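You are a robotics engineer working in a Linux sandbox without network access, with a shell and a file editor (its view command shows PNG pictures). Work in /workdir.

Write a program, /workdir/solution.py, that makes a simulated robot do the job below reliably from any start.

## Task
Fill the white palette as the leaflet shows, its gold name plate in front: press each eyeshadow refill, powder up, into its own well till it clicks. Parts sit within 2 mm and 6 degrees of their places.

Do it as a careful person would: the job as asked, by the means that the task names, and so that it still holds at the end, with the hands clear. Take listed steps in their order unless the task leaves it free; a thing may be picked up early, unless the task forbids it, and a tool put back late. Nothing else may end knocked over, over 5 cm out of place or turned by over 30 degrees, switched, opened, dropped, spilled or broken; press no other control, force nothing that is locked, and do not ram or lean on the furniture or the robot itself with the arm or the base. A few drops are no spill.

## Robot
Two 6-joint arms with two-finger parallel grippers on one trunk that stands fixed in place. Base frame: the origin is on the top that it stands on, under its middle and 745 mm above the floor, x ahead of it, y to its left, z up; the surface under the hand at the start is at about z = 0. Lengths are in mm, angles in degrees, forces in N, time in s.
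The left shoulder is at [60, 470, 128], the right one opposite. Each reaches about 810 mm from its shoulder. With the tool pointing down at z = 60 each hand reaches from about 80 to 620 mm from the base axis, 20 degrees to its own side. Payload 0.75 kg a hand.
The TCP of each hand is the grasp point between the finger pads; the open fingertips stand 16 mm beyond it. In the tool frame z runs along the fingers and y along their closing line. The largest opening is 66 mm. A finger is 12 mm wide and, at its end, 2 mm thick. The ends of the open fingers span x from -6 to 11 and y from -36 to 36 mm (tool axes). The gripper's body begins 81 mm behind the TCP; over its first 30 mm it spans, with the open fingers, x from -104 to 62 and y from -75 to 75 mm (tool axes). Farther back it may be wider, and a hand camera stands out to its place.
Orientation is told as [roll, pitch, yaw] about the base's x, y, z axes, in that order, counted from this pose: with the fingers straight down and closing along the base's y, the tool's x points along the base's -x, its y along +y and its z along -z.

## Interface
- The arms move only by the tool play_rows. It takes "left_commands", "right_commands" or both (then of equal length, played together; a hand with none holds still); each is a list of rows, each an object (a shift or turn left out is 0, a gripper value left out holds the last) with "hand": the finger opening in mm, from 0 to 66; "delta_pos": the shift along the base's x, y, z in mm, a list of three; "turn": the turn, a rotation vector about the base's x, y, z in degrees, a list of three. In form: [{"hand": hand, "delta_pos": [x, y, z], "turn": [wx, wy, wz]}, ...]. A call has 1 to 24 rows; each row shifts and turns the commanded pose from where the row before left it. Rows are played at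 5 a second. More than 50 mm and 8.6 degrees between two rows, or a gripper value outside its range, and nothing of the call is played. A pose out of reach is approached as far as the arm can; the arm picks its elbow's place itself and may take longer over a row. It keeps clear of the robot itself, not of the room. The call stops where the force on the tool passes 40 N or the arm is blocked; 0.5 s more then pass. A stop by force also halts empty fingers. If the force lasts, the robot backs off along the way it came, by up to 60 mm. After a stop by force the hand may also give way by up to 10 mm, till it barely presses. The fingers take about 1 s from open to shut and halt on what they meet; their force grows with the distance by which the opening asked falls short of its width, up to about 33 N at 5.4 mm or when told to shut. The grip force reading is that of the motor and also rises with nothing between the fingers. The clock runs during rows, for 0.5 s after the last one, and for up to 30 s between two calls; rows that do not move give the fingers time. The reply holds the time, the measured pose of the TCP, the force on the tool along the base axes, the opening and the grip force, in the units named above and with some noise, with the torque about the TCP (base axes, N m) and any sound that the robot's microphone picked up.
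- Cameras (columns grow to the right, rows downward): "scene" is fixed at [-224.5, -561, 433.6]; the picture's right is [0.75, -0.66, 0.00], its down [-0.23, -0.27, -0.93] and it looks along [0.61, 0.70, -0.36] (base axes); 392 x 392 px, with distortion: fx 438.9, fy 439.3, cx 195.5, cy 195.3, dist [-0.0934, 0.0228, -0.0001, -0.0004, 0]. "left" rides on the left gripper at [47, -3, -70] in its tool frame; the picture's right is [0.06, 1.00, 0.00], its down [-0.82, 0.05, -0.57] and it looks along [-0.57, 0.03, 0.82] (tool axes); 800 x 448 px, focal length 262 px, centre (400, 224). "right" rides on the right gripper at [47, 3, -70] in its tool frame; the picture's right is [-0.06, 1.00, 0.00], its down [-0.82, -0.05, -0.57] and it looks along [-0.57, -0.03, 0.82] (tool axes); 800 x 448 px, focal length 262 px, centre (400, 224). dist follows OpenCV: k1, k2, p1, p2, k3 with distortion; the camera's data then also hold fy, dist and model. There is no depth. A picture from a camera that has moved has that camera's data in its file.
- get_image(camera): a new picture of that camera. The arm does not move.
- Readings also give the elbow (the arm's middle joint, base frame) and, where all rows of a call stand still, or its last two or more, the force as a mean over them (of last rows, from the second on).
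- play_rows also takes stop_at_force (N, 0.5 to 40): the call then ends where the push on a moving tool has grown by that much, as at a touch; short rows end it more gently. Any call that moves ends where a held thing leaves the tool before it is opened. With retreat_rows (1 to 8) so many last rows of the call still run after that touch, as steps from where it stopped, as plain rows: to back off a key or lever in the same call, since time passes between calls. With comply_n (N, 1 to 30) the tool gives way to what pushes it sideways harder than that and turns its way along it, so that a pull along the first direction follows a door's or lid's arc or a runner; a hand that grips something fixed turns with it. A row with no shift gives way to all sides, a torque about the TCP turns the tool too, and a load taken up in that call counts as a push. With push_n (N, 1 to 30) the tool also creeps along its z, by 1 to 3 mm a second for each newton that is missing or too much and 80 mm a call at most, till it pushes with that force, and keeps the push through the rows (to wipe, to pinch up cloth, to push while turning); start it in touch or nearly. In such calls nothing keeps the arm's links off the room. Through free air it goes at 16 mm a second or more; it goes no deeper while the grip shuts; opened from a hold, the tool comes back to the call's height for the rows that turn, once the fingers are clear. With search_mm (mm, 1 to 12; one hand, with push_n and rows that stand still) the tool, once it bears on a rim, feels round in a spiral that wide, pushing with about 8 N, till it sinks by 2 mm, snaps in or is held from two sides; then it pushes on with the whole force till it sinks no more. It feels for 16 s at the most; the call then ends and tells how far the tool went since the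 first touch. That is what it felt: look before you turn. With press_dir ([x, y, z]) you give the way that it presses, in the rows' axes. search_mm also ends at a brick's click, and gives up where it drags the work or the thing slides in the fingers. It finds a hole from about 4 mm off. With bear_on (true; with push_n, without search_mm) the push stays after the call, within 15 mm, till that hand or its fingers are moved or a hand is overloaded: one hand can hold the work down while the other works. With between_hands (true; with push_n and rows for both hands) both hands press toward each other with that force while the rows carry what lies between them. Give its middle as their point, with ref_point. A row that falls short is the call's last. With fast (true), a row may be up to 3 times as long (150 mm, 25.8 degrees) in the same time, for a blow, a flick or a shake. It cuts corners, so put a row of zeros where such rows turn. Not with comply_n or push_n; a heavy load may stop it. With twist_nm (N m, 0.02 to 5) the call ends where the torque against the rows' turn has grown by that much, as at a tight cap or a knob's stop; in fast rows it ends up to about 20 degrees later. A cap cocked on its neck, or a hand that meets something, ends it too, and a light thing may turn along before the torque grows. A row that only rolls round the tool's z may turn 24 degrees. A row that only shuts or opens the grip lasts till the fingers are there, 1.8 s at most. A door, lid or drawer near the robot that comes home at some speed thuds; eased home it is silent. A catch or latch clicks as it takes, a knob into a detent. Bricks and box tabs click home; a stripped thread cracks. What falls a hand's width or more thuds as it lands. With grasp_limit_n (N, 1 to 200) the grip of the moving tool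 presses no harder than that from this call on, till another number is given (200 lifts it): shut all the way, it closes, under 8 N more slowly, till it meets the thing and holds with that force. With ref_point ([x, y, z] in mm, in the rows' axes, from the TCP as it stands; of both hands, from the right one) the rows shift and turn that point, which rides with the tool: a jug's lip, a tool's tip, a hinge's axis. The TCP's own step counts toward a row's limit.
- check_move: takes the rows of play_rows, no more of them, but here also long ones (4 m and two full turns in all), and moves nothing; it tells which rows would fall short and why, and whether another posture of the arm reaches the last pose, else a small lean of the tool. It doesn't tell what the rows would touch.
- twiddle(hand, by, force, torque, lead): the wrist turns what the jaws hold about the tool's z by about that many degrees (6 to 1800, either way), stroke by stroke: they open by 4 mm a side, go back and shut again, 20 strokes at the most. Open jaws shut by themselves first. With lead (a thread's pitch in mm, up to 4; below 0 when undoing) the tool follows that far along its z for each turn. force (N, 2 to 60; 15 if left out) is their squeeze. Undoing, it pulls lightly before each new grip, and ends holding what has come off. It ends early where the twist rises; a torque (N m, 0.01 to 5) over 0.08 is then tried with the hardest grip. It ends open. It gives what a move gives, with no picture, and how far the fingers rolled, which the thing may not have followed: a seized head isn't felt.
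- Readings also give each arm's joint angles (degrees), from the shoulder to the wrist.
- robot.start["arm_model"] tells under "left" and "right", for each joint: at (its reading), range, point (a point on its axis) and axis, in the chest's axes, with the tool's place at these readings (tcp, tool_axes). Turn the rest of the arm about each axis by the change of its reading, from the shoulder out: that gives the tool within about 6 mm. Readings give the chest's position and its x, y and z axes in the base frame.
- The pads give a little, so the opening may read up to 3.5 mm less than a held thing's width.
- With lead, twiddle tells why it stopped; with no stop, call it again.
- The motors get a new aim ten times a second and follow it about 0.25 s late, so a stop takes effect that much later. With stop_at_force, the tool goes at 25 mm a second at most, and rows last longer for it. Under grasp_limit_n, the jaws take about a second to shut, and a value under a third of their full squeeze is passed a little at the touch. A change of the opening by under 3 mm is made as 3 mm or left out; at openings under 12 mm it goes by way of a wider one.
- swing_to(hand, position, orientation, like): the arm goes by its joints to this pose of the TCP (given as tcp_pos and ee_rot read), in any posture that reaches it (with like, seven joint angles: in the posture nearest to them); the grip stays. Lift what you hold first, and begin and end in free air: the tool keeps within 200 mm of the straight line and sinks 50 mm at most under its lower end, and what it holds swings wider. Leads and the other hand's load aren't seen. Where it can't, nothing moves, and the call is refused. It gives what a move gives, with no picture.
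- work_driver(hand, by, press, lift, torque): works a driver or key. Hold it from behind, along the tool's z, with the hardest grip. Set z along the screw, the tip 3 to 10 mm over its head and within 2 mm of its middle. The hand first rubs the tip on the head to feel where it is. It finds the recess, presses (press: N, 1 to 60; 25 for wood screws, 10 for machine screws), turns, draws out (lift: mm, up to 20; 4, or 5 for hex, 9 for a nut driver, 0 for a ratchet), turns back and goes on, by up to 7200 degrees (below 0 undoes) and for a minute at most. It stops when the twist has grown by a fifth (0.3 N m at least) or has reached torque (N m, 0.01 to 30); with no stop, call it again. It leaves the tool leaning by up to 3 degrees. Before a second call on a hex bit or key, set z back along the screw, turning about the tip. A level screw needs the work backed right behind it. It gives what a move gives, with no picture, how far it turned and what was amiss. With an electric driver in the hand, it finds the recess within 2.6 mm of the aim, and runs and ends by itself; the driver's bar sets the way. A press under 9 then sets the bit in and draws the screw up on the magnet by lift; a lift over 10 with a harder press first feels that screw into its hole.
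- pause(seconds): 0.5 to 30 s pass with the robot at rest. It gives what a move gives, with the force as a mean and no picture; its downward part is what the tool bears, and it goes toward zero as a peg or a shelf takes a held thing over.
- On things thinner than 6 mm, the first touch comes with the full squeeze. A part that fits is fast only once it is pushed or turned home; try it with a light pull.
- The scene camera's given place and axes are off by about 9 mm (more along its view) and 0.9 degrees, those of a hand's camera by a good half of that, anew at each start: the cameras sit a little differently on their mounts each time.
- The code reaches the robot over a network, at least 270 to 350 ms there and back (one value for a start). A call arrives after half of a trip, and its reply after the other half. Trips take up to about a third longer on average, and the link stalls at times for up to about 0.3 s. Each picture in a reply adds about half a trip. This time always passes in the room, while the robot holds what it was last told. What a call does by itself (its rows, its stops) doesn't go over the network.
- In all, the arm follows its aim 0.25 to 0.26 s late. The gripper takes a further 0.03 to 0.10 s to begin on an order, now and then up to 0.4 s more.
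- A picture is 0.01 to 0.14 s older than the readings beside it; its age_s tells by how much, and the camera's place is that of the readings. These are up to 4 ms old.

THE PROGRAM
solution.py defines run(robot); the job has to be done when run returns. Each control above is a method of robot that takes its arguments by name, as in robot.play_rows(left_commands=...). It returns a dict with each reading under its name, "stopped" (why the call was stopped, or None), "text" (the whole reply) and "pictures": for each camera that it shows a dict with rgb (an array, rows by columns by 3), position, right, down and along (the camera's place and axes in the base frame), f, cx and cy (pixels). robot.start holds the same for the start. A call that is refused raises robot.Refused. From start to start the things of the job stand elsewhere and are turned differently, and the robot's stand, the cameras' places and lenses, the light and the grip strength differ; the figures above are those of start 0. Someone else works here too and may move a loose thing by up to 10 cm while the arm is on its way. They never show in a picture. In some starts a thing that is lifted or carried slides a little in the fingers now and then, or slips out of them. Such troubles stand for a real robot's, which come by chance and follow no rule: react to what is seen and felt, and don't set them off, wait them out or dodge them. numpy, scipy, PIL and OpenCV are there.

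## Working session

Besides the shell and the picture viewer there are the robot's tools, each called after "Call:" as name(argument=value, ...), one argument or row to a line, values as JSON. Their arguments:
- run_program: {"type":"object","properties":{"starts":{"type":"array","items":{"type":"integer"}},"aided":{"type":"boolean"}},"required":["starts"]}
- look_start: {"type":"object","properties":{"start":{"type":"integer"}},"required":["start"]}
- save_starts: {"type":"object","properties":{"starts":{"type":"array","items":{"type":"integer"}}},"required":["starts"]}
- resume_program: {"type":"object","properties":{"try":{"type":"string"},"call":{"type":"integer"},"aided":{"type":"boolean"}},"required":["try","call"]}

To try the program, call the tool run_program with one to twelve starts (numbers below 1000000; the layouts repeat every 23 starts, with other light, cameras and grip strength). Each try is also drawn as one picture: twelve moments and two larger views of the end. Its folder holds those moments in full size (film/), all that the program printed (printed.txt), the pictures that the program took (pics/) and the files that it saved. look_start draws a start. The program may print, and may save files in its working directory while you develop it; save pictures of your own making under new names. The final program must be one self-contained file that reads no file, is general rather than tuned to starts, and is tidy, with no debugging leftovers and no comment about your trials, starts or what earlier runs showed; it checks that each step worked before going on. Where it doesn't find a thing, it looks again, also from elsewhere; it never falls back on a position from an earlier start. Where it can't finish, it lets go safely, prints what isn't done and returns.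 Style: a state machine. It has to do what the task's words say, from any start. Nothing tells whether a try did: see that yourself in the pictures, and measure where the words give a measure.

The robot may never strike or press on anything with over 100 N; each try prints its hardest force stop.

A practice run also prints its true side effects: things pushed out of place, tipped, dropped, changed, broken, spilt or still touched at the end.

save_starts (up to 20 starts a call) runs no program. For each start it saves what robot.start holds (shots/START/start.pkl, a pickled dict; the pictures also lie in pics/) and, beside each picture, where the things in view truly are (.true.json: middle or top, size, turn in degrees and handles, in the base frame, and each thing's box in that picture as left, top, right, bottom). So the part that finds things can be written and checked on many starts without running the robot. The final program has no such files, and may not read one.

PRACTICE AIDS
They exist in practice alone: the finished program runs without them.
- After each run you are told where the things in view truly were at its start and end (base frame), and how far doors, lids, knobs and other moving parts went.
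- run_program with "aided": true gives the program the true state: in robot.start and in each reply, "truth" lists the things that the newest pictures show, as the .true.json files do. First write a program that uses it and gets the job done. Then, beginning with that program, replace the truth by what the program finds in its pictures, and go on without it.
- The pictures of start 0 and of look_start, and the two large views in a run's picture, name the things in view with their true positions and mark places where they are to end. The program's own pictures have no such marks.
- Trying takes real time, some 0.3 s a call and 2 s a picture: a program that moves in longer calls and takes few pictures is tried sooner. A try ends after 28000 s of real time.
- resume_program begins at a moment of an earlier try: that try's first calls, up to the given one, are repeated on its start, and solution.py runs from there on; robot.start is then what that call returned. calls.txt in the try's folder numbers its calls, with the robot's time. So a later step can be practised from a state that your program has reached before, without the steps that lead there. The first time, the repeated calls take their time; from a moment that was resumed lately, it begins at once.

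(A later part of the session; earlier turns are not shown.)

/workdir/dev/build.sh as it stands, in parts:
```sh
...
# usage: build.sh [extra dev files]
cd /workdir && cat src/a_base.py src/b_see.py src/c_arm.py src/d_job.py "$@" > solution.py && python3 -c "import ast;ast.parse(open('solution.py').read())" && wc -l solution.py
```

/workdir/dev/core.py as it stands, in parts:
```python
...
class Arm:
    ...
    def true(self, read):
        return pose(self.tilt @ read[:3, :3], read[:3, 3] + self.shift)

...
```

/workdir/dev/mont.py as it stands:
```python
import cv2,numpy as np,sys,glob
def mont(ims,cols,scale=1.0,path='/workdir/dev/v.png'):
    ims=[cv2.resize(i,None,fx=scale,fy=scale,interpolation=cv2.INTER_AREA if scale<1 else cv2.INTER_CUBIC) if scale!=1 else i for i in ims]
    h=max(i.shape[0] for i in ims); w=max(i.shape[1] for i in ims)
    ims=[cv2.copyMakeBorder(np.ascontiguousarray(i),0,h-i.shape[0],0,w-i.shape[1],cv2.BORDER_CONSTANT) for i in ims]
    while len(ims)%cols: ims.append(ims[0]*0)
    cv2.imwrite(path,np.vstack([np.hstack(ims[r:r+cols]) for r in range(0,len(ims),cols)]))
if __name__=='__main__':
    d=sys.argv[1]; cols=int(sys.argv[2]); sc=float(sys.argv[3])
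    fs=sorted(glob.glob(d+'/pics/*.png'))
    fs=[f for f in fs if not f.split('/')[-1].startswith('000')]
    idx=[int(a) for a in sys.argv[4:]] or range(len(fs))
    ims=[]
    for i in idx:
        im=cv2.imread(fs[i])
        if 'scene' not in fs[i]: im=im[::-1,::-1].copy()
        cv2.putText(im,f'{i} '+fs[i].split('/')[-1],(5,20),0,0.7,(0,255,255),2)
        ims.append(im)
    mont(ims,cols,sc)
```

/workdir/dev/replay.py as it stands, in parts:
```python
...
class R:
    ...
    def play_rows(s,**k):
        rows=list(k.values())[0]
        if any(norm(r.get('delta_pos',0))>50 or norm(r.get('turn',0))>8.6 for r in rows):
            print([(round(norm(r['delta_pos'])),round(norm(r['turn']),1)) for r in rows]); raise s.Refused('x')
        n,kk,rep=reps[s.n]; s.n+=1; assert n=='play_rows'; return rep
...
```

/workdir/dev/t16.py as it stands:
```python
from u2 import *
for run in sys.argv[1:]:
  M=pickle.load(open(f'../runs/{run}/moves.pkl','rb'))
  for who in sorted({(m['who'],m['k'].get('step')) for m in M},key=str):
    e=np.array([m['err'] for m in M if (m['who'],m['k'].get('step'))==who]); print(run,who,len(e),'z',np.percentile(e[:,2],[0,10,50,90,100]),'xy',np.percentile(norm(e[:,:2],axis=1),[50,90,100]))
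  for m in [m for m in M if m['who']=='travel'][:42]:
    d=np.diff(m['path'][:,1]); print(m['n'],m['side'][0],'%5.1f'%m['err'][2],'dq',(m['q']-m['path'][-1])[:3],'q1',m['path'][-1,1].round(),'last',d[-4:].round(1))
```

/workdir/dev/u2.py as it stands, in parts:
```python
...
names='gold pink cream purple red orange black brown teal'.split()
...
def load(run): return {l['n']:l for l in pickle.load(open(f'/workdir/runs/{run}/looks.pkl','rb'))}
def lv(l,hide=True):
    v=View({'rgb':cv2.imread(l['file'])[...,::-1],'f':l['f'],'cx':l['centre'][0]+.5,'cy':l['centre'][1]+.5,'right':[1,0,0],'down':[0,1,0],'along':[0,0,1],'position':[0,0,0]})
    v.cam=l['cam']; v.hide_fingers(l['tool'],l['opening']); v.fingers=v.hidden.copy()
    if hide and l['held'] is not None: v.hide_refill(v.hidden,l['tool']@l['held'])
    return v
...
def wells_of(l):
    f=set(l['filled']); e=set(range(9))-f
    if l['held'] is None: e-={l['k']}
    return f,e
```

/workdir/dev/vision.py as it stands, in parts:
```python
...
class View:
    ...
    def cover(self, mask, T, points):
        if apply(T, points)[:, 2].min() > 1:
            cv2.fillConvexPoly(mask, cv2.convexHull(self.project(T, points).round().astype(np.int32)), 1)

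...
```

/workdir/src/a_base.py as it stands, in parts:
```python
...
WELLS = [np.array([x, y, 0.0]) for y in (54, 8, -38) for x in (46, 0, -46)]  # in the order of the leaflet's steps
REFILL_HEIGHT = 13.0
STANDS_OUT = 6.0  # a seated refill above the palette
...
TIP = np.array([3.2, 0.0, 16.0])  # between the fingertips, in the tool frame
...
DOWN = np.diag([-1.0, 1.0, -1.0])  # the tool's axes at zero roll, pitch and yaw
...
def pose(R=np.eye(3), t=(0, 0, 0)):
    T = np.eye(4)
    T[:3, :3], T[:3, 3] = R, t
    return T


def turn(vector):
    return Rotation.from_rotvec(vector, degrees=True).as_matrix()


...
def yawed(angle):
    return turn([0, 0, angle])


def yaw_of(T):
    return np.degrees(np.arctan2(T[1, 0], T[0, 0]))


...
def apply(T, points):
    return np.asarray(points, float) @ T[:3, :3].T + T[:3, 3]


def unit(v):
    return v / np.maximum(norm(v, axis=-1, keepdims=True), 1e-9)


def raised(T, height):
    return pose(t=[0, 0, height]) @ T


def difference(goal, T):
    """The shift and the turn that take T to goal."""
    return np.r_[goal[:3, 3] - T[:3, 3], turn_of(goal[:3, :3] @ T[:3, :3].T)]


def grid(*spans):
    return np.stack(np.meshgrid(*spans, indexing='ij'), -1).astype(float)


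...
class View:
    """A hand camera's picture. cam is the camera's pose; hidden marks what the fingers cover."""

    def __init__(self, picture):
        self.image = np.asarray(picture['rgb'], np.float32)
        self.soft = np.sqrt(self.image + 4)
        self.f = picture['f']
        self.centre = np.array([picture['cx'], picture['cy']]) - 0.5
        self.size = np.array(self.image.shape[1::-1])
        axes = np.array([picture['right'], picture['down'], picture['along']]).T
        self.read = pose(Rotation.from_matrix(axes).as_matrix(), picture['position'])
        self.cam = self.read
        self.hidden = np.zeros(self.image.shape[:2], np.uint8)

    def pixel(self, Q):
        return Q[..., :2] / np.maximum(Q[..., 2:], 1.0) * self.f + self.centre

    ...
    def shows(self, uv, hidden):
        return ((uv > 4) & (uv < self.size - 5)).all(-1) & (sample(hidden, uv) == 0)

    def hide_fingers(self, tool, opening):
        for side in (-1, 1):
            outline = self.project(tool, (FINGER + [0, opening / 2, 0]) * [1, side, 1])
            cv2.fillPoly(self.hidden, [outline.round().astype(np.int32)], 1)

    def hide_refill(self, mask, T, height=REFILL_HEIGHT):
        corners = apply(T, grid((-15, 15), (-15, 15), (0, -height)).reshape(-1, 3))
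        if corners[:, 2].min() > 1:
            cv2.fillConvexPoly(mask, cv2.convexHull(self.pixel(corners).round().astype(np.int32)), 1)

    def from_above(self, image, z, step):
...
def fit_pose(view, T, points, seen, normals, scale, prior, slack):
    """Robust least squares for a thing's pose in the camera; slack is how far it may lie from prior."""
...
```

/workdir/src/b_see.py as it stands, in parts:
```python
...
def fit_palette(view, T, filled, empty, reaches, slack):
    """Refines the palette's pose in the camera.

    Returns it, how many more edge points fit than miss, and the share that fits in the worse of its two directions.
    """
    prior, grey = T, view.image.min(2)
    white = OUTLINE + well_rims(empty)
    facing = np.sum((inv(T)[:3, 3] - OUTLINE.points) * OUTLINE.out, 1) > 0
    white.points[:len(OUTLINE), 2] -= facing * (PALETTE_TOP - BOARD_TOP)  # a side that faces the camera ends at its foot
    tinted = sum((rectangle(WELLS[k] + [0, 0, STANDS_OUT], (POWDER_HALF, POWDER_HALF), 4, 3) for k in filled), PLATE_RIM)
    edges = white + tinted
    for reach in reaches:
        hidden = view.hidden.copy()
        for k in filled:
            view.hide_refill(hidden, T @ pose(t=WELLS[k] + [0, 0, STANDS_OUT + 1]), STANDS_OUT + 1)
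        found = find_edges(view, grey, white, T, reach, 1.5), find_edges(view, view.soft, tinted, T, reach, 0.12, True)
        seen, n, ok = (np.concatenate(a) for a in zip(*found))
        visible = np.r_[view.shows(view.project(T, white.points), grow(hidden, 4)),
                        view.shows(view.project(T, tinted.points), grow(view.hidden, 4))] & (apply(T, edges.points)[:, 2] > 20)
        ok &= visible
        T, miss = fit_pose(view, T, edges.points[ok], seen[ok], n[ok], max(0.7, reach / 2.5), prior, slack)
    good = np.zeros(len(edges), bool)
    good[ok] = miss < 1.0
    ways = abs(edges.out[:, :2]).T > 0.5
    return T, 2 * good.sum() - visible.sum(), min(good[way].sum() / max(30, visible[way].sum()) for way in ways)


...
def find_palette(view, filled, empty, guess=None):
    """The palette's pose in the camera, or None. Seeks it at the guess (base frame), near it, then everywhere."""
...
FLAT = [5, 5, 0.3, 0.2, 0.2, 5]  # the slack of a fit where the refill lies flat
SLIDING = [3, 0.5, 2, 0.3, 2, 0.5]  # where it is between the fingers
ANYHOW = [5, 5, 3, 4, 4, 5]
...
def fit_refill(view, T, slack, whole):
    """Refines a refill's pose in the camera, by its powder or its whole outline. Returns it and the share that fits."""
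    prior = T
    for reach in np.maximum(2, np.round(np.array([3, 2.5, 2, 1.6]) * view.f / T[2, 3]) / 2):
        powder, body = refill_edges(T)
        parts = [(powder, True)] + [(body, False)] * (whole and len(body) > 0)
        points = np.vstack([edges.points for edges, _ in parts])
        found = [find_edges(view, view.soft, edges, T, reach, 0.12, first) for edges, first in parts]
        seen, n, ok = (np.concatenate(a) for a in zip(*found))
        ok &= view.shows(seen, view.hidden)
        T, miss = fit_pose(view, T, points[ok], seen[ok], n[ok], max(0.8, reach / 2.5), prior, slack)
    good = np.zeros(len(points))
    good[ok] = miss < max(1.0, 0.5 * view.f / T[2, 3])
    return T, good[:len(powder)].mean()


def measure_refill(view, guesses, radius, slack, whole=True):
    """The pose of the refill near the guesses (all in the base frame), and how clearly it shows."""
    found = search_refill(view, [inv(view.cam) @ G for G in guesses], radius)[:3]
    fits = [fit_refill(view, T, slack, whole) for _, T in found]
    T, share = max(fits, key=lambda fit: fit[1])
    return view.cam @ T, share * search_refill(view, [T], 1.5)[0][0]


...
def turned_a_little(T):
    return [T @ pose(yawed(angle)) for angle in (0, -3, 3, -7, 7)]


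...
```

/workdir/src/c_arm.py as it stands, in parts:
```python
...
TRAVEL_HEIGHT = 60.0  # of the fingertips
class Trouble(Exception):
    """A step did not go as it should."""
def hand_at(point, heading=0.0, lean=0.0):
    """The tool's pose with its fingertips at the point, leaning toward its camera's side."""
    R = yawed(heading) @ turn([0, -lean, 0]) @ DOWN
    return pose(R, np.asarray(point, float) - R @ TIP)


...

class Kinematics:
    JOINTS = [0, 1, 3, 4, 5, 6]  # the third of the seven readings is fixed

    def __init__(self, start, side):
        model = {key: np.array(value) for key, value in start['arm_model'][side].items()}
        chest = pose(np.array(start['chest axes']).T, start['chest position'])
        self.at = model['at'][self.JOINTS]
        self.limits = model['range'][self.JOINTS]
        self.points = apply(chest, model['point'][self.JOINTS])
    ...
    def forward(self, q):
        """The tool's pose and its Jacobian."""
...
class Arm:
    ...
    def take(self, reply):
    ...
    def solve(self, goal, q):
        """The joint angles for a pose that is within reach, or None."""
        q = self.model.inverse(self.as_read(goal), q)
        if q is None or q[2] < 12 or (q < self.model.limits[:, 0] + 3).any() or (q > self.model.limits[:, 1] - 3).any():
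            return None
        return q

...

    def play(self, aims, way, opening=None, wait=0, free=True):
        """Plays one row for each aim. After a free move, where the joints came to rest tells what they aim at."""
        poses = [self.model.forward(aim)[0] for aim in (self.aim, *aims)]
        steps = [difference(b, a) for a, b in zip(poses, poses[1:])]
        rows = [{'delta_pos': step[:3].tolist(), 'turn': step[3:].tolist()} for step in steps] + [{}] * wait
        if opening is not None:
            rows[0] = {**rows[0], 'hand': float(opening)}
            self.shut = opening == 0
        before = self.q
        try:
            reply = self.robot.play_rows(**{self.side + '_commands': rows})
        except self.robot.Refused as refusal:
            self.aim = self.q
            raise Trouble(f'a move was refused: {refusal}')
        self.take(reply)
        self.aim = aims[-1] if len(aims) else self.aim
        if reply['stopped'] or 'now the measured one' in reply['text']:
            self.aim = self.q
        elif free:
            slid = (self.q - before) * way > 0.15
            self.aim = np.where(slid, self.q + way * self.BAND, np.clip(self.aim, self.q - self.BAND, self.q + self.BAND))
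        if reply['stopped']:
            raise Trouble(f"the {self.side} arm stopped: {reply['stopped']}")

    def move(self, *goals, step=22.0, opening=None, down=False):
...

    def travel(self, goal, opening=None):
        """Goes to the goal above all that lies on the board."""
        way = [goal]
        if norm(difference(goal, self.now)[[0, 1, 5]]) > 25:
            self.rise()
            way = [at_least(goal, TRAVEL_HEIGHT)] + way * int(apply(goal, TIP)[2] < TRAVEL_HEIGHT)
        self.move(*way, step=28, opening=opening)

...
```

View /workdir/runs/016_start10/film.png

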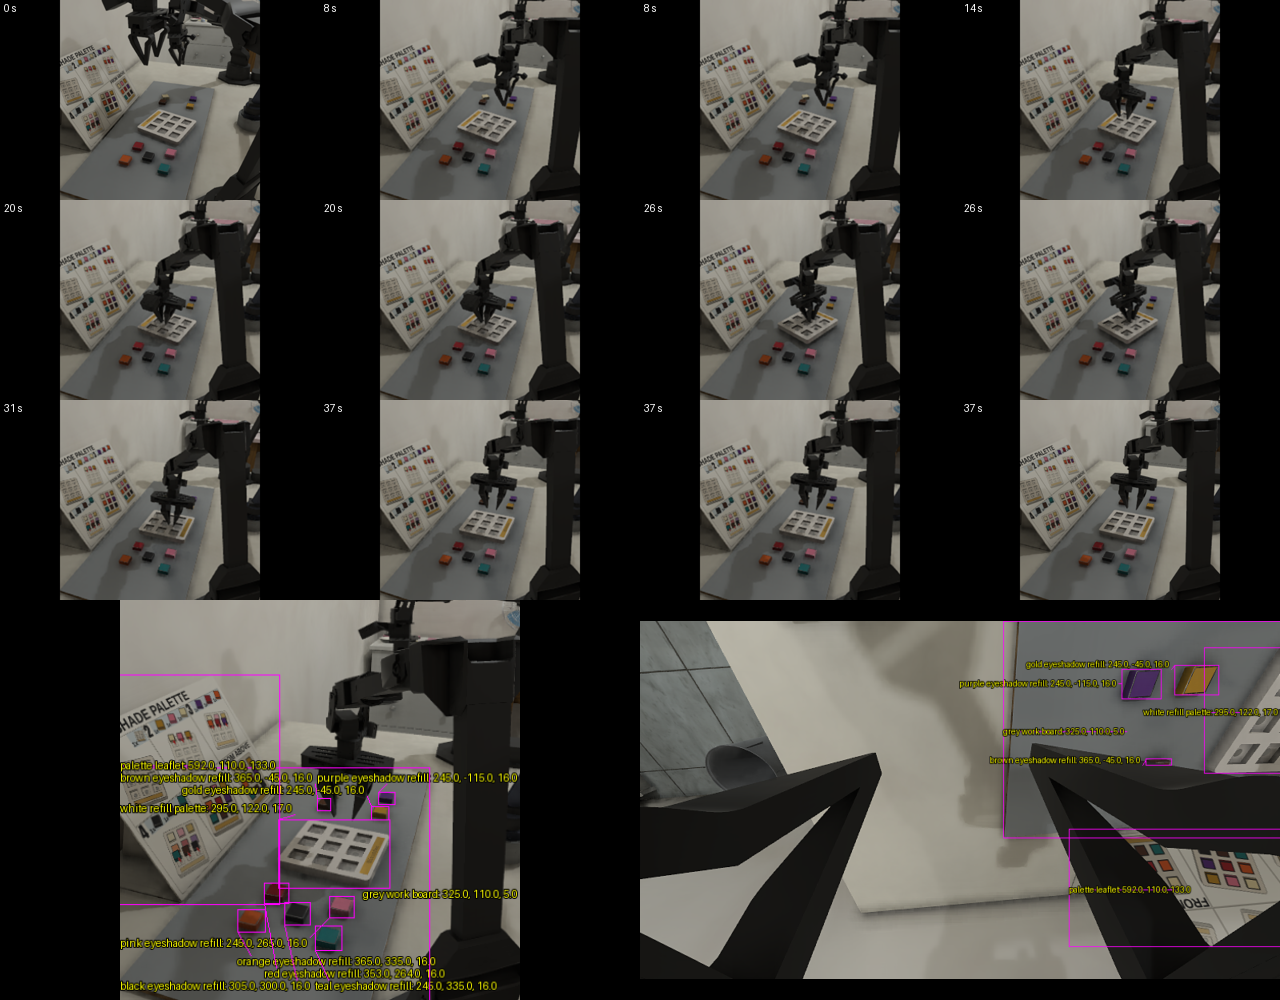

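```bash
cd /workdir/dev; python3 t16.py 020_start2 | cut -c1-150
```

```text
020_start2 ('carry', 5) 12 z [-8.48 -8.34 -0.52  0.72  0.92] xy [2.38 3.65 4.58]
020_start2 ('insert', 2.5) 14 z [1.14 1.28 2.28 4.18 4.42] xy [1.81 2.77 3.88]
020_start2 ('press', 2.5) 9 z [8.12 8.14 8.54 9.15 9.49] xy [0.99 2.01 2.04]
020_start2 ('press', 4) 9 z [-5.   -4.72 -2.5   2.38  4.52] xy [1.29 1.73 1.95]
020_start2 ('rise', 10) 32 z [-3.27 -1.8   2.14  4.06  5.01] xy [1.22 2.88 3.52]
020_start2 ('seek_palette', None) 1 z [2.05 2.05 2.05 2.05 2.05] xy [1.85 1.85 1.85]
020_start2 ('take_refill', 5) 10 z [-1.83 -0.99  0.05  1.16  3.27] xy [0.91 1.41 1.72]
020_start2 ('take_refill', 6) 9 z [-3.33 -1.4  -0.18  0.36  0.5 ] xy [1.22 2.86 3.21]
020_start2 ('travel', 28) 59 z [-16.52 -12.32  -0.28  12.05  19.67] xy [2.27 4.36 6.04]
1 l  10.0 dq [-1.57 -0.92 -1.16] q1 -21.0 last [-2.7 -2.7 -2.7 -2.7]
2 r  -6.2 dq [0.09 0.49 0.53] q1 9.0 last [1.8 1.9 2.  2.1]
4 r  10.0 dq [ 0.2  -1.37 -0.64] q1 -16.0 last [-5. -5. -5. -5.]
6 r  -0.4 dq [0.14 0.04 0.05] q1 -22.0 last [-0.6 -0.6 -0.6 -0.6]
7 l -13.2 dq [-0.03  1.43  0.55] q1 11.0 last [2.4 2.4 2.5 2.5]
9 l  11.8 dq [-0.9  -1.11 -1.31] q1 -20.0 last [-2.3 -2.3 -2.3 -2.3]
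10 r  -5.4 dq [-0.77  1.13 -0.1 ] q1 -8.0 last [0.9 0.9 0.9 0.9]
12 r  -0.5 dq [0.16 0.01 0.1 ] q1 -4.0 last [1.6 2. ]
19 r -11.8 dq [0.08 1.43 0.2 ] q1 25.0 last [6.1 6.1 6.3 6.6]
27 r   3.8 dq [-0.13 -0.19 -0.48] q1 22.0 last [-2.5 -2.4 -2.3 -2.2]
32 r -11.4 dq [ 0.12  1.22 -0.2 ] q1 34.0 last [1.5 1.6 1.7 1.8]
34 r   2.8 dq [ 0.07 -0.36  0.2 ] q1 37.0 last [0.8 1. ]
41 r   7.8 dq [-0.34 -0.59 -0.44] q1 26.0 last [-1.3 -1.2 -1.1 -1.1]
49 r   3.4 dq [-0.14 -0.12 -0.47] q1 28.0 last [-1.4 -1.3 -1.1]
54 r   9.2 dq [ 1.27 -0.18 -1.7 ] q1 1.0 last [-1.6 -1.6 -1.6 -1.6]
56 r  -5.2 dq [0.04 0.76 0.11] q1 5.0 last [1.  1.2 1.5]
63 r -12.5 dq [-0.63  1.77 -0.59] q1 41.0 last [2.3 2.4 2.6 2.8]
72 r   5.1 dq [ 0.05  0.09 -1.14] q1 37.0 last [-3.8 -3.3 -3.  -2.7]
77 r  14.2 dq [ 1.99 -0.65 -2.42] q1 -18.0 last [-3.1 -3.2 -3.3 -3.4]
79 r  -5.5 dq [0.01 1.05 0.21] q1 -12.0 last [1.6 2.  2.4]
86 r -11.0 dq [-0.57  1.87 -0.48] q1 21.0 last [2. 2. 2. 2.]
93 r   3.0 dq [ 0.14  0.09 -0.83] q1 22.0 last [-5.1]
100 r  -2.8 dq [-0.5  1.5 -1.5] q1 22.0 last [1.  1.  1.  0.9]
108 r   3.7 dq [-0.01 -0.22 -0.41] q1 19.0 last [-2.4 -2.3 -2.2 -2.1]
113 r -15.6 dq [ 0.11  2.05 -1.18] q1 52.0 last [4.  4.5 5.4 7.8]
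115 r   6.3 dq [-0.08 -0.4  -0.25] q1 43.0 last [-4.8 -2.9 -2.  -1.4]
123 r  13.1 dq [-0.19 -1.21 -0.61] q1 17.0 last [-4.2 -3.9 -3.8 -3.6]
132 r  -5.8 dq [-0.12  0.6   0.15] q1 26.0 last [0.5 0.6 0.6 0.7]
137 r  10.6 dq [ 1.93 -0.97 -1.29] q1 -22.0 last [-2.8 -2.8 -2.8 -2.8]
138 l -12.5 dq [ 0.13  1.57 -0.01] q1 13.0 last [1.9 2.  2.  2. ]
140 l   1.0 dq [ 0.61  1.   -1.81] q1 19.0 last [0.6 0.7 0.8 1.4]
147 l -10.3 dq [-0.65  1.57 -0.68] q1 40.0 last [1.8 1.9 2.1 2.2]
155 l   3.0 dq [-0.14  0.03 -0.61] q1 48.0 last [-1.2 -1.1 -1. ]
158 l  -4.0 dq [ 0.25  1.49 -2.08] q1 48.0 last [0.  0.1 0.3 0.4]
160 l  19.7 dq [ 0.99 -2.08 -2.09] q1 -21.0 last [-3.4 -3.5 -3.5 -3.5]
161 r -16.5 dq [-0.05  1.28  1.  ] q1 31.0 last [3.  3.1 3.2 3.3]
163 r   0.3 dq [-0.16 -0.01 -0.03] q1 34.0 last [0.3 0.4 0.5 0.6]
168 r  -8.7 dq [0.1  0.55 0.49] q1 42.0 last [1.3 1.4 1.5 1.6]
170 r   1.7 dq [-0.02 -0.34  0.42] q1 43.0 last [0.2 0.5]
177 r  16.4 dq [-0.04 -1.82 -0.79] q1 7.0 last [-3.7 -3.6 -3.5 -3.5]
185 r  -4.9 dq [-0.13  0.62  0.08] q1 15.0 last [0.4 0.5 0.6 0.6]
190 r   3.0 dq [ 0.94  0.49 -1.3 ] q1 4.0 last [-0.5 -0.5 -0.5 -0.5]
```

```bash
cd /workdir/dev; cat t15.py; cat > t17.py <<'EOF'
from u2 import *
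exec(open('/workdir/src/c_arm.py').read())
def between(T):
    p=np.degrees(np.arctan2(-T[0,2],-T[2,2])); return pose(turn([0,p,0])@DOWN,T[:3,3]*[1,0,1])
for run in sys.argv[1:]:
    L=load(run); ns=sorted(L)
    for i,n in enumerate(ns):
        l=L[n]
        if l['state']=='measure' and L[ns[i-1]]['state']=='measure' and i+1<len(ns) and L[ns[i+1]]['held'] is not None:
            nx=L[ns[i+1]]; h0=nx['held']; v=lv(l); lean=l['lean']
            # redo hover + grip with present code
            vh=lv(L[ns[i-1]]); R0=l['now']@h0; G=pose(yawed(yaw_of(R0)),[*R0[:2,3],22])
            Rh,c0=measure_refill(vh,turned_a_little(G),10,FLAT)
            Ra,ca=measure_refill(v,turned_a_little(Rh),7,FLAT); ha=inv(l['now'])@Ra
            g=between(inv(l['now'])@Rh)
            Rb,cb=measure_refill(v,[l['now']@g@pose(t=[x,0,0]) for x in np.arange(-6,7,1.5)],0,[5,.4,.3,.2,.2,.5]); hb=inv(l['now'])@Rb
            # truth from next look
            vv=lv(nx); f,e=wells_of(nx); T=find_palette(vv,f,e,nx['palette'])
            if T is None: print(n,'no pal'); continue
            tp=nx['truth']['white refill palette']; tr=nx['truth'][names[nx['k']]+' eyeshadow refill']
            P=pose(yawed(tp['yaw']),[*tp['centre'][:2],25]); tool=P@inv(T)@nx['tool']
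            c=apply(inv(tool),tr['centre'])
            nom=inv(hand_at([0,0,-5.5],0,lean))
            def dev(h): return (inv(nom)@h@pose(t=[0,0,-6.5]))[:3,3]+[0,0,6.5]
            print(n,names[l['k']][:4],lean,'true',(apply(inv(nom),c)+[0,0,6.5]).round(1),'old',dev(h0).round(1),'a',dev(ha).round(1),round(yaw_of(inv(nom)@ha),1),'b',dev(hb).round(1),round(yaw_of(inv(nom)@hb),1),'z',Rh[2,3].round(1),np.round([c0,ca,cb],2))
EOF
python3 t17.py 020_start2 020_start8
```

```text
from u2 import *
P=[(0,0,0),(3,0,0),(-3,0,0),(0,3,0),(0,5,0),(2,2,10),(0,0,-15)]; E={p:[] for p in P}
for run in sys.argv[1:]:
  ref=None
  for n,l in load(run).items():
    if l['held'] is None: ref=None; continue
    if ref is None: ref=l['held']
    v=lv(l,False); K=l['tool']@ref
    for p in P:
        if p!=P[0] and n%3: continue
        k=K@pose(turn([0,p[2],0]),[p[0],0,p[1]]); T=follow_slide(v,k)
        if T is None: E[p].append([99]*4); print(run,n,p,'none'); continue
        X=inv(K)@T; E[p].append([X[0,3],X[2,3],turn_of(X[:3,:3])[1],T is k])
        if p==P[0] and T is not k: print(run,n,'false',E[p][-1])
for p in P: e=np.array(E[p]); print(p,len(e),np.percentile(abs(e[:,:3]),50,axis=0),np.percentile(abs(e[:,:3]),90,axis=0),'kept',e[:,3].mean().round(2))
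17 gold 0 true [-0.9 -0.4  2. ] old [-0.3  0.6  1.2] a [-0.2  0.6  1.1] 0.1 b [-0.2  0.6  1.1] 0.1 z 21.8 [0.53 0.59 0.57]
39 pink 12 true [0.1 0.7 2.1] old [0.8 0.4 2.6] a [1.1 0.4 2.2] -1.2 b [1.  0.4 2.2] -0.8 z 22.9 [0.84 0.47 0.48]
61 crea 0 true [ 0.2 -0.3  2.1] old [-1.   0.1  2.2] a [-1.   0.1  2.1] -0.4 b [-1.   0.1  2.1] -0.3 z 20.7 [0.61 0.59 0.59]
84 purp 0 true [0.1 0.3 1.7] old [0.7 0.2 1. ] a [0.6 0.3 1.2] -0.4 b [-5.7  0.2  1.6] 0.4 z 21.9 [0.59 0.48 0.18]
121 red 24 true [0.3 0.  2.5] old [1.2 0.7 1.9] a [ 5.4  1.5 -0.9] -0.5 b [ 5.3 -0.  -0.8] 0.2 z 22.2 [0.49 0.58 0.53]
145 oran 12 true [ 0.7  0.7 -0.3] old [1.3 0.1 2.6] a [0.8 0.  3.3] 0.0 b [0.8 0.  3.2] -0.1 z 21.3 [0.43 0.64 0.65]
175 blac 24 true [-1.9  0.1 -0.6] old [-0.1  0.5  1.5] a [ 4.8 -0.4 -2.1] -0.2 b [ 4.7 -0.4 -2. ] -0.1 z 22.0 [0.74 0.72 0.71]
197 brow 0 true [-0.1  0.3  1.9] old [0.4 0.5 1.1] a [0.3 0.5 1.3] -0.9 b [0.3 0.5 1.3] -0.7 z 21.4 [0.8  0.73 0.74]
220 teal 12 true [-0.   1.1  2.6] old [ 0.8 -0.7  1.4] a [ 0.7 -0.6  1.5] 0.3 b [ 0.7 -0.6  1.5] 0.2 z 20.6 [1.3  0.93 0.93]
18 gold 12 true [-1.5 -0.3  2.4] old [-0.4 -0.4  0.9] a [-0.6 -0.5  1.3] -0.4 b [-0.6 -0.5  1.2] -0.4 z 20.8 [0.81 0.66 0.68]
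42 pink 0 true [0.9 0.1 0.7] old [0.2 1.2 0.2] a [0.2 1.2 0.2] 0.0 b [0.2 1.2 0.2] 0.0 z 21.6 [0.97 0.97 0.97]
61 pink 0 true [ 4.1 -0.5 -1.9] old [ 3.6  1.1 -2.2] a [ 3.6  1.1 -2. ] -0.3 b [ 3.6  1.1 -2. ] -0.3 z 20.5 [0.98 0.74 0.73]
95 crea 24 true [ 5.6  0.  -1.7] old [ 1.7  0.5 -0.4] a [ 1.4  0.4 -0.1] 1.0 b [1.2 0.4 0. ] 0.5 z 22.3 [0.6  0.33 0.31]
118 purp 12 true [0.2 0.2 0.1] old [-0.2 -0.8  2. ] a [-0.5 -0.6  2.4] 0.1 b [-0.6 -0.6  2.5] -0.0 z 21.9 [0.63 0.67 0.67]
141 red 0 true [-0.   0.4  1.4] old [ 1.   0.3 -0.5] a [ 0.8  0.3 -0.1] -0.7 b [ 0.8  0.3 -0.1] -0.5 z 21.5 [0.74 0.73 0.73]
163 oran 0 true [ 1.1 -0.1  3.6] old [1.5 0.4 1.8] a [1.5 0.4 1.9] -0.1 b [1.5 0.4 1.9] -0.0 z 21.2 [0.61 0.61 0.61]
200 blac 0 true [2.4 0.  2. ] old [1.6 0.1 0.2] a [1.5 0.1 0.4] 0.3 b [1.5 0.1 0.4] 0.3 z 21.2 [1.07 0.93 0.93]
238 brow 12 true [2.  0.4 2. ] old [-0.2 -0.6  2.4] a [ 0.1 -0.6  2.1] 0.7 b [ 0.1 -0.6  2.1] 0.5 z 22.2 [0.85 0.91 0.9 ]
```

```bash
cd /workdir/dev; cat > t17.py <<'EOF'
from u2 import *
exec(open('/workdir/src/c_arm.py').read())
def between(T):
    p=np.degrees(np.arctan2(-T[0,2],-T[2,2])); return pose(turn([0,p,0])@DOWN,T[:3,3]*[1,0,1])
E={}
for run in sys.argv[1:]:
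    L=load(run); ns=sorted(L)
    for i,n in enumerate(ns):
        l=L[n]
        if l['state']=='measure' and L[ns[i-1]]['state']=='measure' and i+1<len(ns) and L[ns[i+1]]['held'] is not None:
            nx=L[ns[i+1]]; h0=nx['held']; v=lv(l); lean=l['lean']
            vh=lv(L[ns[i-1]]); R0=l['now']@h0; G=pose(yawed(yaw_of(R0)),[*R0[:2,3],22])
            vv=lv(nx); f,e=wells_of(nx); T=find_palette(vv,f,e,nx['palette'])
            if T is None: print(n,'no pal'); continue
            tp=nx['truth']['white refill palette']; tr=nx['truth'][names[nx['k']]+' eyeshadow refill']
            P=pose(yawed(tp['yaw']),[*tp['centre'][:2],25]); tool=P@inv(T)@nx['tool']
            c=apply(inv(tool),tr['centre'])
            nom=inv(hand_at([0,0,-5.5],0,lean)); true=apply(inv(nom),c)+[0,0,6.5]
            def dev(h): return (inv(nom)@h@pose(t=[0,0,-6.5]))[:3,3]+[0,0,6.5]-true
            out=[]
            for zs in (0.3,1,2,5):
                S=[5,5,zs,.2,.2,5]
                Rh,c0=measure_refill(vh,[raised(g,d) for g in turned_a_little(G) for d in (0,)],10,S)
                Ra,ca=measure_refill(v,turned_a_little(Rh),7,S); ha=inv(l['now'])@Ra
                E.setdefault(('hover',zs),[]).append(dev(inv(l['now'])@Rh));E.setdefault(('grip',zs),[]).append(dev(ha)); out.append(dev(ha)[[0,2]].round(1))
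            print(n,names[l['k']][:4],lean,'true',true.round(1),'hover',dev(inv(l['now'])@Rh).round(1),*out)
for k,e in E.items(): e=np.array(e); print(k,e.mean(0),e.std(0),abs(e).max(0))
EOF
python3 t17.py 020_start2 020_start8
```

```text
17 gold 0 true [-0.9 -0.4  2. ] hover [ 1.1 -0.  -1.1] [ 0.7 -0.9] [ 0.7 -0.8] [ 0.7 -0.8] [ 0.7 -0.8]
39 pink 12 true [0.1 0.7 2.1] hover [ 0.9 -1.6 -0.2] [1.  0.1] [0.7 0.4] [0.7 0.5] [0.7 0.5]
61 crea 0 true [ 0.2 -0.3  2.1] hover [-1.   1.3 -0.9] [-1.2  0.1] [-1.2  0.1] [-1.2  0.1] [-1.2  0.1]
84 purp 0 true [0.1 0.3 1.7] hover [ 0.2  0.5 -0.8] [ 0.6 -0.6] [ 0.6 -0.6] [ 0.6 -0.6] [ 0.5 -0.6]
121 red 24 true [0.3 0.  2.5] hover [ 0.7 -0.8 -0. ] [ 5.1 -3.4] [ 0.8 -0.6] [ 0.9 -0.6] [ 0.9 -0.6]
145 oran 12 true [ 0.7  0.7 -0.3] hover [-0.2 -1.9  2.1] [0.1 3.5] [0.6 2.9] [0.6 2.9] [0.6 2.9]
175 blac 24 true [-1.9  0.1 -0.6] hover [ 1.2 -1.5  1.4] [ 6.6 -1.5] [1.7 2.1] [1.6 2.2] [1.6 2.2]
197 brow 0 true [-0.1  0.3  1.9] hover [ 0.5  1.3 -1.1] [ 0.4 -0.6] [ 0.5 -0.8] [ 0.5 -0.8] [ 0.5 -0.8]
220 teal 12 true [-0.   1.1  2.6] hover [ 0.7 -0.8 -1.2] [ 0.7 -1. ] [ 0.9 -1.2] [ 0.9 -1.2] [ 0.9 -1.2]
18 gold 12 true [-1.5 -0.3  2.4] hover [ 0.9 -0.8 -1. ] [ 0.8 -1.1] [ 1.1 -1.4] [ 1.1 -1.5] [ 1.1 -1.5]
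42 pink 0 true [0.9 0.1 0.7] hover [-0.9 -0.2 -0.9] [-0.6 -0.5] [-0.6 -0.5] [-0.6 -0.5] [-0.6 -0.5]
61 pink 0 true [ 4.1 -0.5 -1.9] hover [-5.  -0.4  5.1] [-0.6 -0.2] [-0.5 -0.3] [-0.5 -0.4] [-0.5 -0.4]
95 crea 24 true [ 5.6  0.  -1.7] hover [-4.8  0.6  2.7] [-4.2  1.6] [-3.9  1.4] [-3.8  1.3] [-3.9  1.3]
118 purp 12 true [0.2 0.2 0.1] hover [0.7 0.1 1.2] [-0.7  2.3] [-0.3  1.9] [-0.3  1.9] [-0.4  2. ]
141 red 0 true [-0.   0.4  1.4] hover [ 0.7 -0.6 -0.6] [ 0.9 -1.5] [ 1.1 -1.9] [ 1.1 -2. ] [ 1.  -1.9]
163 oran 0 true [ 1.1 -0.1  3.6] hover [ 0.8 -1.  -1.8] [ 0.4 -1.7] [ 0.5 -1.8] [ 0.5 -1.8] [ 0.5 -1.8]
200 blac 0 true [2.4 0.  2. ] hover [-1.5 -0.1 -0.9] [-0.8 -1.6] [-0.7 -1.9] [-0.7 -1.9] [-0.7 -1.9]
238 brow 12 true [2.  0.4 2. ] hover [ 0.8 -0.1 -1.1] [-1.9  0.1] [-2.2  0.4] [-2.2  0.5] [-2.2  0.5]
('hover', 0.3) [-0.08 -0.49 -0.04] [2.18 1.03 1.87] [4.52 2.42 5.27]
('grip', 0.3) [ 0.4   0.07 -0.38] [2.3  0.85 1.54] [6.64 1.76 3.52]
('hover', 1) [-0.23 -0.34  0.09] [1.81 0.88 1.7 ] [4.93 1.9  4.98]
('grip', 1) [-0.03  0.07 -0.14] [1.33 0.79 1.39] [3.93 1.78 2.87]
('hover', 2) [-0.24 -0.34  0.09] [1.8  0.89 1.74] [4.97 1.91 5.09]
('grip', 2) [-0.03  0.07 -0.15] [1.31 0.79 1.39] [3.83 1.78 2.87]
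('hover', 5) [-0.23 -0.34  0.06] [1.81 0.88 1.74] [4.98 1.89 5.12]
('grip', 5) [-0.04  0.07 -0.14] [1.31 0.79 1.39] [3.86 1.78 2.88]
```

```bash
cd /workdir; python3 - <<'EOF'
import re
def sub(path, pairs):
    s=open(path).read()
    for a,b in pairs:
        assert s.count(a)==1,(path,s.count(a),a)
        s=s.replace(a,b)
    open(path,'w').write(s)

sub('src/a_base.py',[
('''    """A hand camera's picture. cam is the camera's pose; hidden marks what the fingers cover."""''',
 '''    """A hand camera's picture. cam is the camera's pose; hidden marks what the fingers and their load cover."""'''),
('''        self.hidden = np.zeros(self.image.shape[:2], np.uint8)
''','''        self.fingers = self.hidden = np.zeros(self.image.shape[:2], np.uint8)
'''),
('''            cv2.fillPoly(self.hidden, [outline.round().astype(np.int32)], 1)

    def hide_refill(self, mask, T, height=REFILL_HEIGHT):
        corners = apply(T, grid((-15, 15), (-15, 15), (0, -height)).reshape(-1, 3))
        if corners[:, 2].min() > 1:
            cv2.fillConvexPoly(mask, cv2.convexHull(self.pixel(corners).round().astype(np.int32)), 1)
''','''            cv2.fillPoly(self.fingers, [outline.round().astype(np.int32)], 1)

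    def hidden_with(self, refills, height=REFILL_HEIGHT):
        """What is hidden once refills at these poses cover their part of the picture, too."""
        mask = self.hidden.copy()
        for T in refills:
            corners = apply(T, grid((-15, 15), (-15, 15), (0, -height)).reshape(-1, 3))
            if corners[:, 2].min() > 1:
                cv2.fillConvexPoly(mask, cv2.convexHull(self.pixel(corners).round().astype(np.int32)), 1)
        return mask
'''),
])
sub('src/b_see.py',[
('''        hidden = view.hidden.copy()
        for k in filled:
            view.hide_refill(hidden, T @ pose(t=WELLS[k] + [0, 0, STANDS_OUT + 1]), STANDS_OUT + 1)
''','''        hidden = view.hidden_with([T @ pose(t=WELLS[k] + [0, 0, STANDS_OUT + 1]) for k in filled], STANDS_OUT + 1)
'''),
('''SLIDING = [3''','''CLOSE_BY = [5, 5, 2, 0.2, 0.2, 5]  # the same, where it is near enough for its size to tell its distance
SLIDING = [3'''),
('''        ok &= view.shows(seen, view.hidden)
        T, miss = fit_pose(view, T, points[ok]''','''        ok &= view.shows(seen, view.fingers)
        T, miss = fit_pose(view, T, points[ok]'''),
])
sub('src/c_arm.py',[
('''        if q is None or q[2] < 12 or''','''        if q is None or q[2] < 8 or'''),
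('''        """Plays one row for each aim. After a free move, where the joints came to rest tells what they aim at."""
        poses = [self.model.forward(aim)[0] for aim in (self.aim, *aims)]
        steps = [difference(b, a) for a, b in zip(poses, poses[1:])]
        rows = [{'delta_pos': step[:3].tolist(), 'turn': step[3:].tolist()} for step in steps] + [{}] * wait
        if opening is not None:
            rows[0] = {**rows[0], 'hand': float(opening)}
            self.shut = opening == 0
        before = self.q
        try:
            reply = self.robot.play_rows(**{self.side + '_commands': rows})
        except self.robot.Refused as refusal:
            self.aim = self.q
            raise Trouble(f'a move was refused: {refusal}')
        self.take(reply)
        self.aim = aims[-1] if len(aims) else self.aim
        if reply['stopped'] or 'now the measured one' in reply['text']:
            self.aim = self.q
        elif free:
            slid = (self.q - before) * way > 0.15
            self.aim = np.where(slid, self.q + way * self.BAND, np.clip(self.aim, self.q - self.BAND, self.q + self.BAND))
        if reply['stopped']:
            raise Trouble(f"the {self.side} arm stopped: {reply['stopped']}")
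''','''@@PLAY@@'''),
])
s=open('src/c_arm.py').read()
i=s.index('    def play(self'); j=s.index('    def travel(self')
s=s[:i]+'''    def play(self, rows):
        for k in range(0, len(rows), 24):
            try:
                reply = self.robot.play_rows(**{self.side + '_commands': rows[k:k + 24]})
            except self.robot.Refused as refusal:
                self.aim = self.q
                raise Trouble(f'a move was refused: {refusal}')
            self.take(reply)
            if reply['stopped'] or 'now the measured one' in reply['text']:
                self.aim = self.q
                raise Trouble(f"the {self.side} arm stopped: {reply['stopped'] or 'it fell short'}")

    def rows_to(self, aims):
        """The rows that lead the joints' aims through these, each within a row's limits."""
        poses, rows = [self.model.forward(aim)[0] for aim in (self.aim, *aims)], []
        for a, b in zip(poses, poses[1:]):
            step = difference(b, a)
            count = 1 + int(max(norm(step[:3]) / 45, norm(step[3:]) / 8))
            rows += [{'delta_pos': (step[:3] / count).tolist(), 'turn': (step[3:] / count).tolist()}] * count
        return rows

    def move(self, *goals, step=22.0, opening=None, down=False):
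        """Moves through the goals. With down, the hand is meant to bear on something and the shoulder keeps leaning."""
        path = self.path(goals, step)
        ways = np.clip(np.diff(path, axis=0) / 0.15, -1, 1)
        if down:
            ways[:, 1] = 1
        aims = np.r_[path[:1] + ways[:1] * self.BAND, path[1:] + ways * self.BAND]
        if step > 3:
            aims = eased(aims)
        rows = self.rows_to(aims)
        if opening is not None:
            rows[0], self.shut = {**rows[0], 'hand': float(opening)}, False
        self.aim = aims[-1]
        self.play(rows)
        if not down:  # where the joints came to rest tells what they aim at
            slid = (self.q - path[0]) * ways[-1] > 0.15
            self.aim = np.where(slid, self.q + ways[-1] * self.BAND, np.clip(self.aim, self.q - self.BAND, self.q + self.BAND))

    def grip(self, opening):
        self.shut = opening == 0
        self.play([{'hand': float(opening)}, {}, {}])

    def rise(self, height=TRAVEL_HEIGHT):
        """Lifts the fingertips to that height; a stretched arm draws back as it does."""
        lift = height - apply(self.now, TIP)[2]
        if lift > 8:
            goal = raised(self.now, lift)
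            q = self.solve(goal, self.q)
            if q is None or q[2] < 20:
                goal[:3, 3] += 0.6 * lift * unit((self.shoulder - goal[:3, 3]) * [1, 1, 0])
            self.move(goal, step=10)

'''+s[j:]
s=s.replace('''class Kinematics:''','''def eased(path):
    """The same path with steps that grow shorter toward its end, so that the arm does not swing past it."""
    left = np.cumsum(np.minimum(1, 0.2 * np.arange(len(path) + 4)))
    left = left[:np.searchsorted(left, len(path) - 1 - 1e-6) + 1]
    at = (len(path) - 1) * (1 - left[::-1] / left[-1])
    return np.transpose([np.interp(at, np.arange(len(path)), joint) for joint in path.T])


class Kinematics:''')
open('src/c_arm.py','w').write(s)
EOF
grep -n "now the measured" -r runs/02*/trace.txt | head; python3 - <<'EOF'
import pickle
for r in ('020_start2','020_start8'):
    R=pickle.load(open(f'/workdir/runs/{r}/replies.pkl','rb'))
    for i,(n,k,rep) in enumerate(R):
        if 'measured one' in rep['text'] or rep.get('stopped'): print(r,i,rep['stopped'],[l for l in rep['text'].splitlines() if 'measured' in l or 'short' in l])
import glob,re
print(R[5][2]['text'][:1500]); print(R[6][2]['text'][:1500])
EOF
grep -rh "measured one" /workdir/runs/*/printed.txt | sort | uniq -c | sort -rn | head
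```

```text
taken
t: 24.6
left_tcp_pos: [300.9, 450.1, 196.1]
left_ee_rot: [0.9, -1.3, -0.4]
left_wrist_force: [6.5, -0.2, 1.6]
left_torque: [-0.08, -0.05, -0.02]
left_opening: 65.9
left_gripper_force: 0.1
left_joint angles: [5.5, -22.7, 0.0, 118.8, -1.0, 82.7, 5.2]
left_elbow: [-1.1, 475.9, 427.9]
right_tcp_pos: [302.8, -448.9, 198.4]
right_ee_rot: [2.7, 2.8, 0.2]
right_wrist_force: [10.8, 2.1, 1.6]
right_torque: [0.11, -0.39, -0.06]
right_opening: 65.9
right_gripper_force: 0.0
right_joint angles: [2.7, -19.7, 0.0, 116.0, 2.8, 86.5, 2.3]
right_elbow: [15.1, -472.0, 430.8]
right joints allow a turn about the tool's z of: [170.0, -170.0]
chest position: [0.0, -0.1, 128.0]
chest axes: [[1.0, 0.0, 0.0], [0.0, 1.0, 0.0], [0.0, 0.0, 1.0]]
      4 stopped in row 5 (left hand): it sank and bears again, or is held from two sides; the commanded pose is now the measured one
      1 {'stopped': 'stopped in row 5 (left hand): it sank and bears again, or is held from two sides; the commanded pose is now the measured one', 't': 79.7, 'the left tool went since the first touch': [4.3, 6.2, -5.8], 'chest position': [-0.0, -0.1, 128.0], 'chest axes': [[1.0, 0.0, 0.0001], [0.0, 1.0, 0.0], [-0.0001, 0.0, 1.0]], 'stopped in row 5 (left hand)': 'it sank and bears again, or is held from two sides; the commanded pose is now the measured one', 'pictures': {}}
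      1 {'stopped': 'stopped in row 5 (left hand): it sank and bears again, or is held from two sides; the commanded pose is now the measured one', 't': 39.3, 'the left tool went since the first touch': [-5.9, 4.1, -7.7], 'chest position': [-0.0, -0.1, 128.0], 'chest axes': [[1.0, 0.0, 0.0001], [0.0, 1.0, 0.0001], [-0.0001, -0.0001, 1.0]], 'stopped in row 5 (left hand)': 'it sank and bears again, or is held from two sides; the commanded pose is now the measured one', 'pictures': {}}
      1 {'stopped': 'stopped in row 5 (left hand): it sank and bears again, or is held from two sides; the commanded pose is now the measured one', 't': 203.6, 'the left tool went since the first touch': [0.6, 6.5, -7.7], 'chest position': [-0.0, -0.1, 128.0], 'chest axes': [[1.0, 0.0, 0.0001], [0.0, 1.0, 0.0], [-0.0001, 0.0, 1.0]], 'stopped in row 5 (left hand)': 'it sank and bears again, or is held from two sides; the commanded pose is now the measured one', 'pictures': {}}
      1 {'stopped': 'stopped in row 5 (left hand): it sank and bears again, or is held from two sides; the commanded pose is now the measured one', 't': 161.3, 'the left tool went since the first touch': [-4.6, 5.6, -7.7], 'chest position': [-0.0, -0.1, 128.0], 'chest axes': [[1.0, 0.0, 0.0001], [0.0, 1.0, 0.0], [-0.0001, 0.0, 1.0]], 'stopped in row 5 (left hand)': 'it sank and bears again, or is held from two sides; the commanded pose is now the measured one', 'pictures': {}}
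      1 down [360.0, 8.1, 47.9] [3.0, 2.4, 0.6] [-8.0, -10.7, -3.0] [2.61, 1.17, 40.6] 0.0 [353.0, 18.0, 25.0] 0 [18.0, 31.0] [299.0, 63.0, 17.0] 0 ['stops so far: 1, the hardest at 44 N', 'stopped in row 3 (right hand): the force on the tool passed its limit at 44 N (the readings are from after the stop); the commanded pose is now the measured one']
      1 <run_path>.Trouble: the right arm stopped in row 6 (right hand): the force on the tool passed its limit at 42 N (the readings are from after the stop); the commanded pose is now the measured one
      1 <run_path>.Trouble: the right arm stopped in row 4 (right hand): the force on the tool passed its limit at 48 N (the readings are from after the stop); the commanded pose is now the measured one
      1 <run_path>.Trouble: the right arm stopped in row 3 (right hand): the force on the tool passed its limit at 40 N (the readings are from after the stop); the commanded pose is now the measured one
      1 <run_path>.Trouble: the left arm stopped in row 4 (left hand): the force on the tool passed its limit at 45 N (the readings are from after the stop); the commanded pose is now the measured one
```

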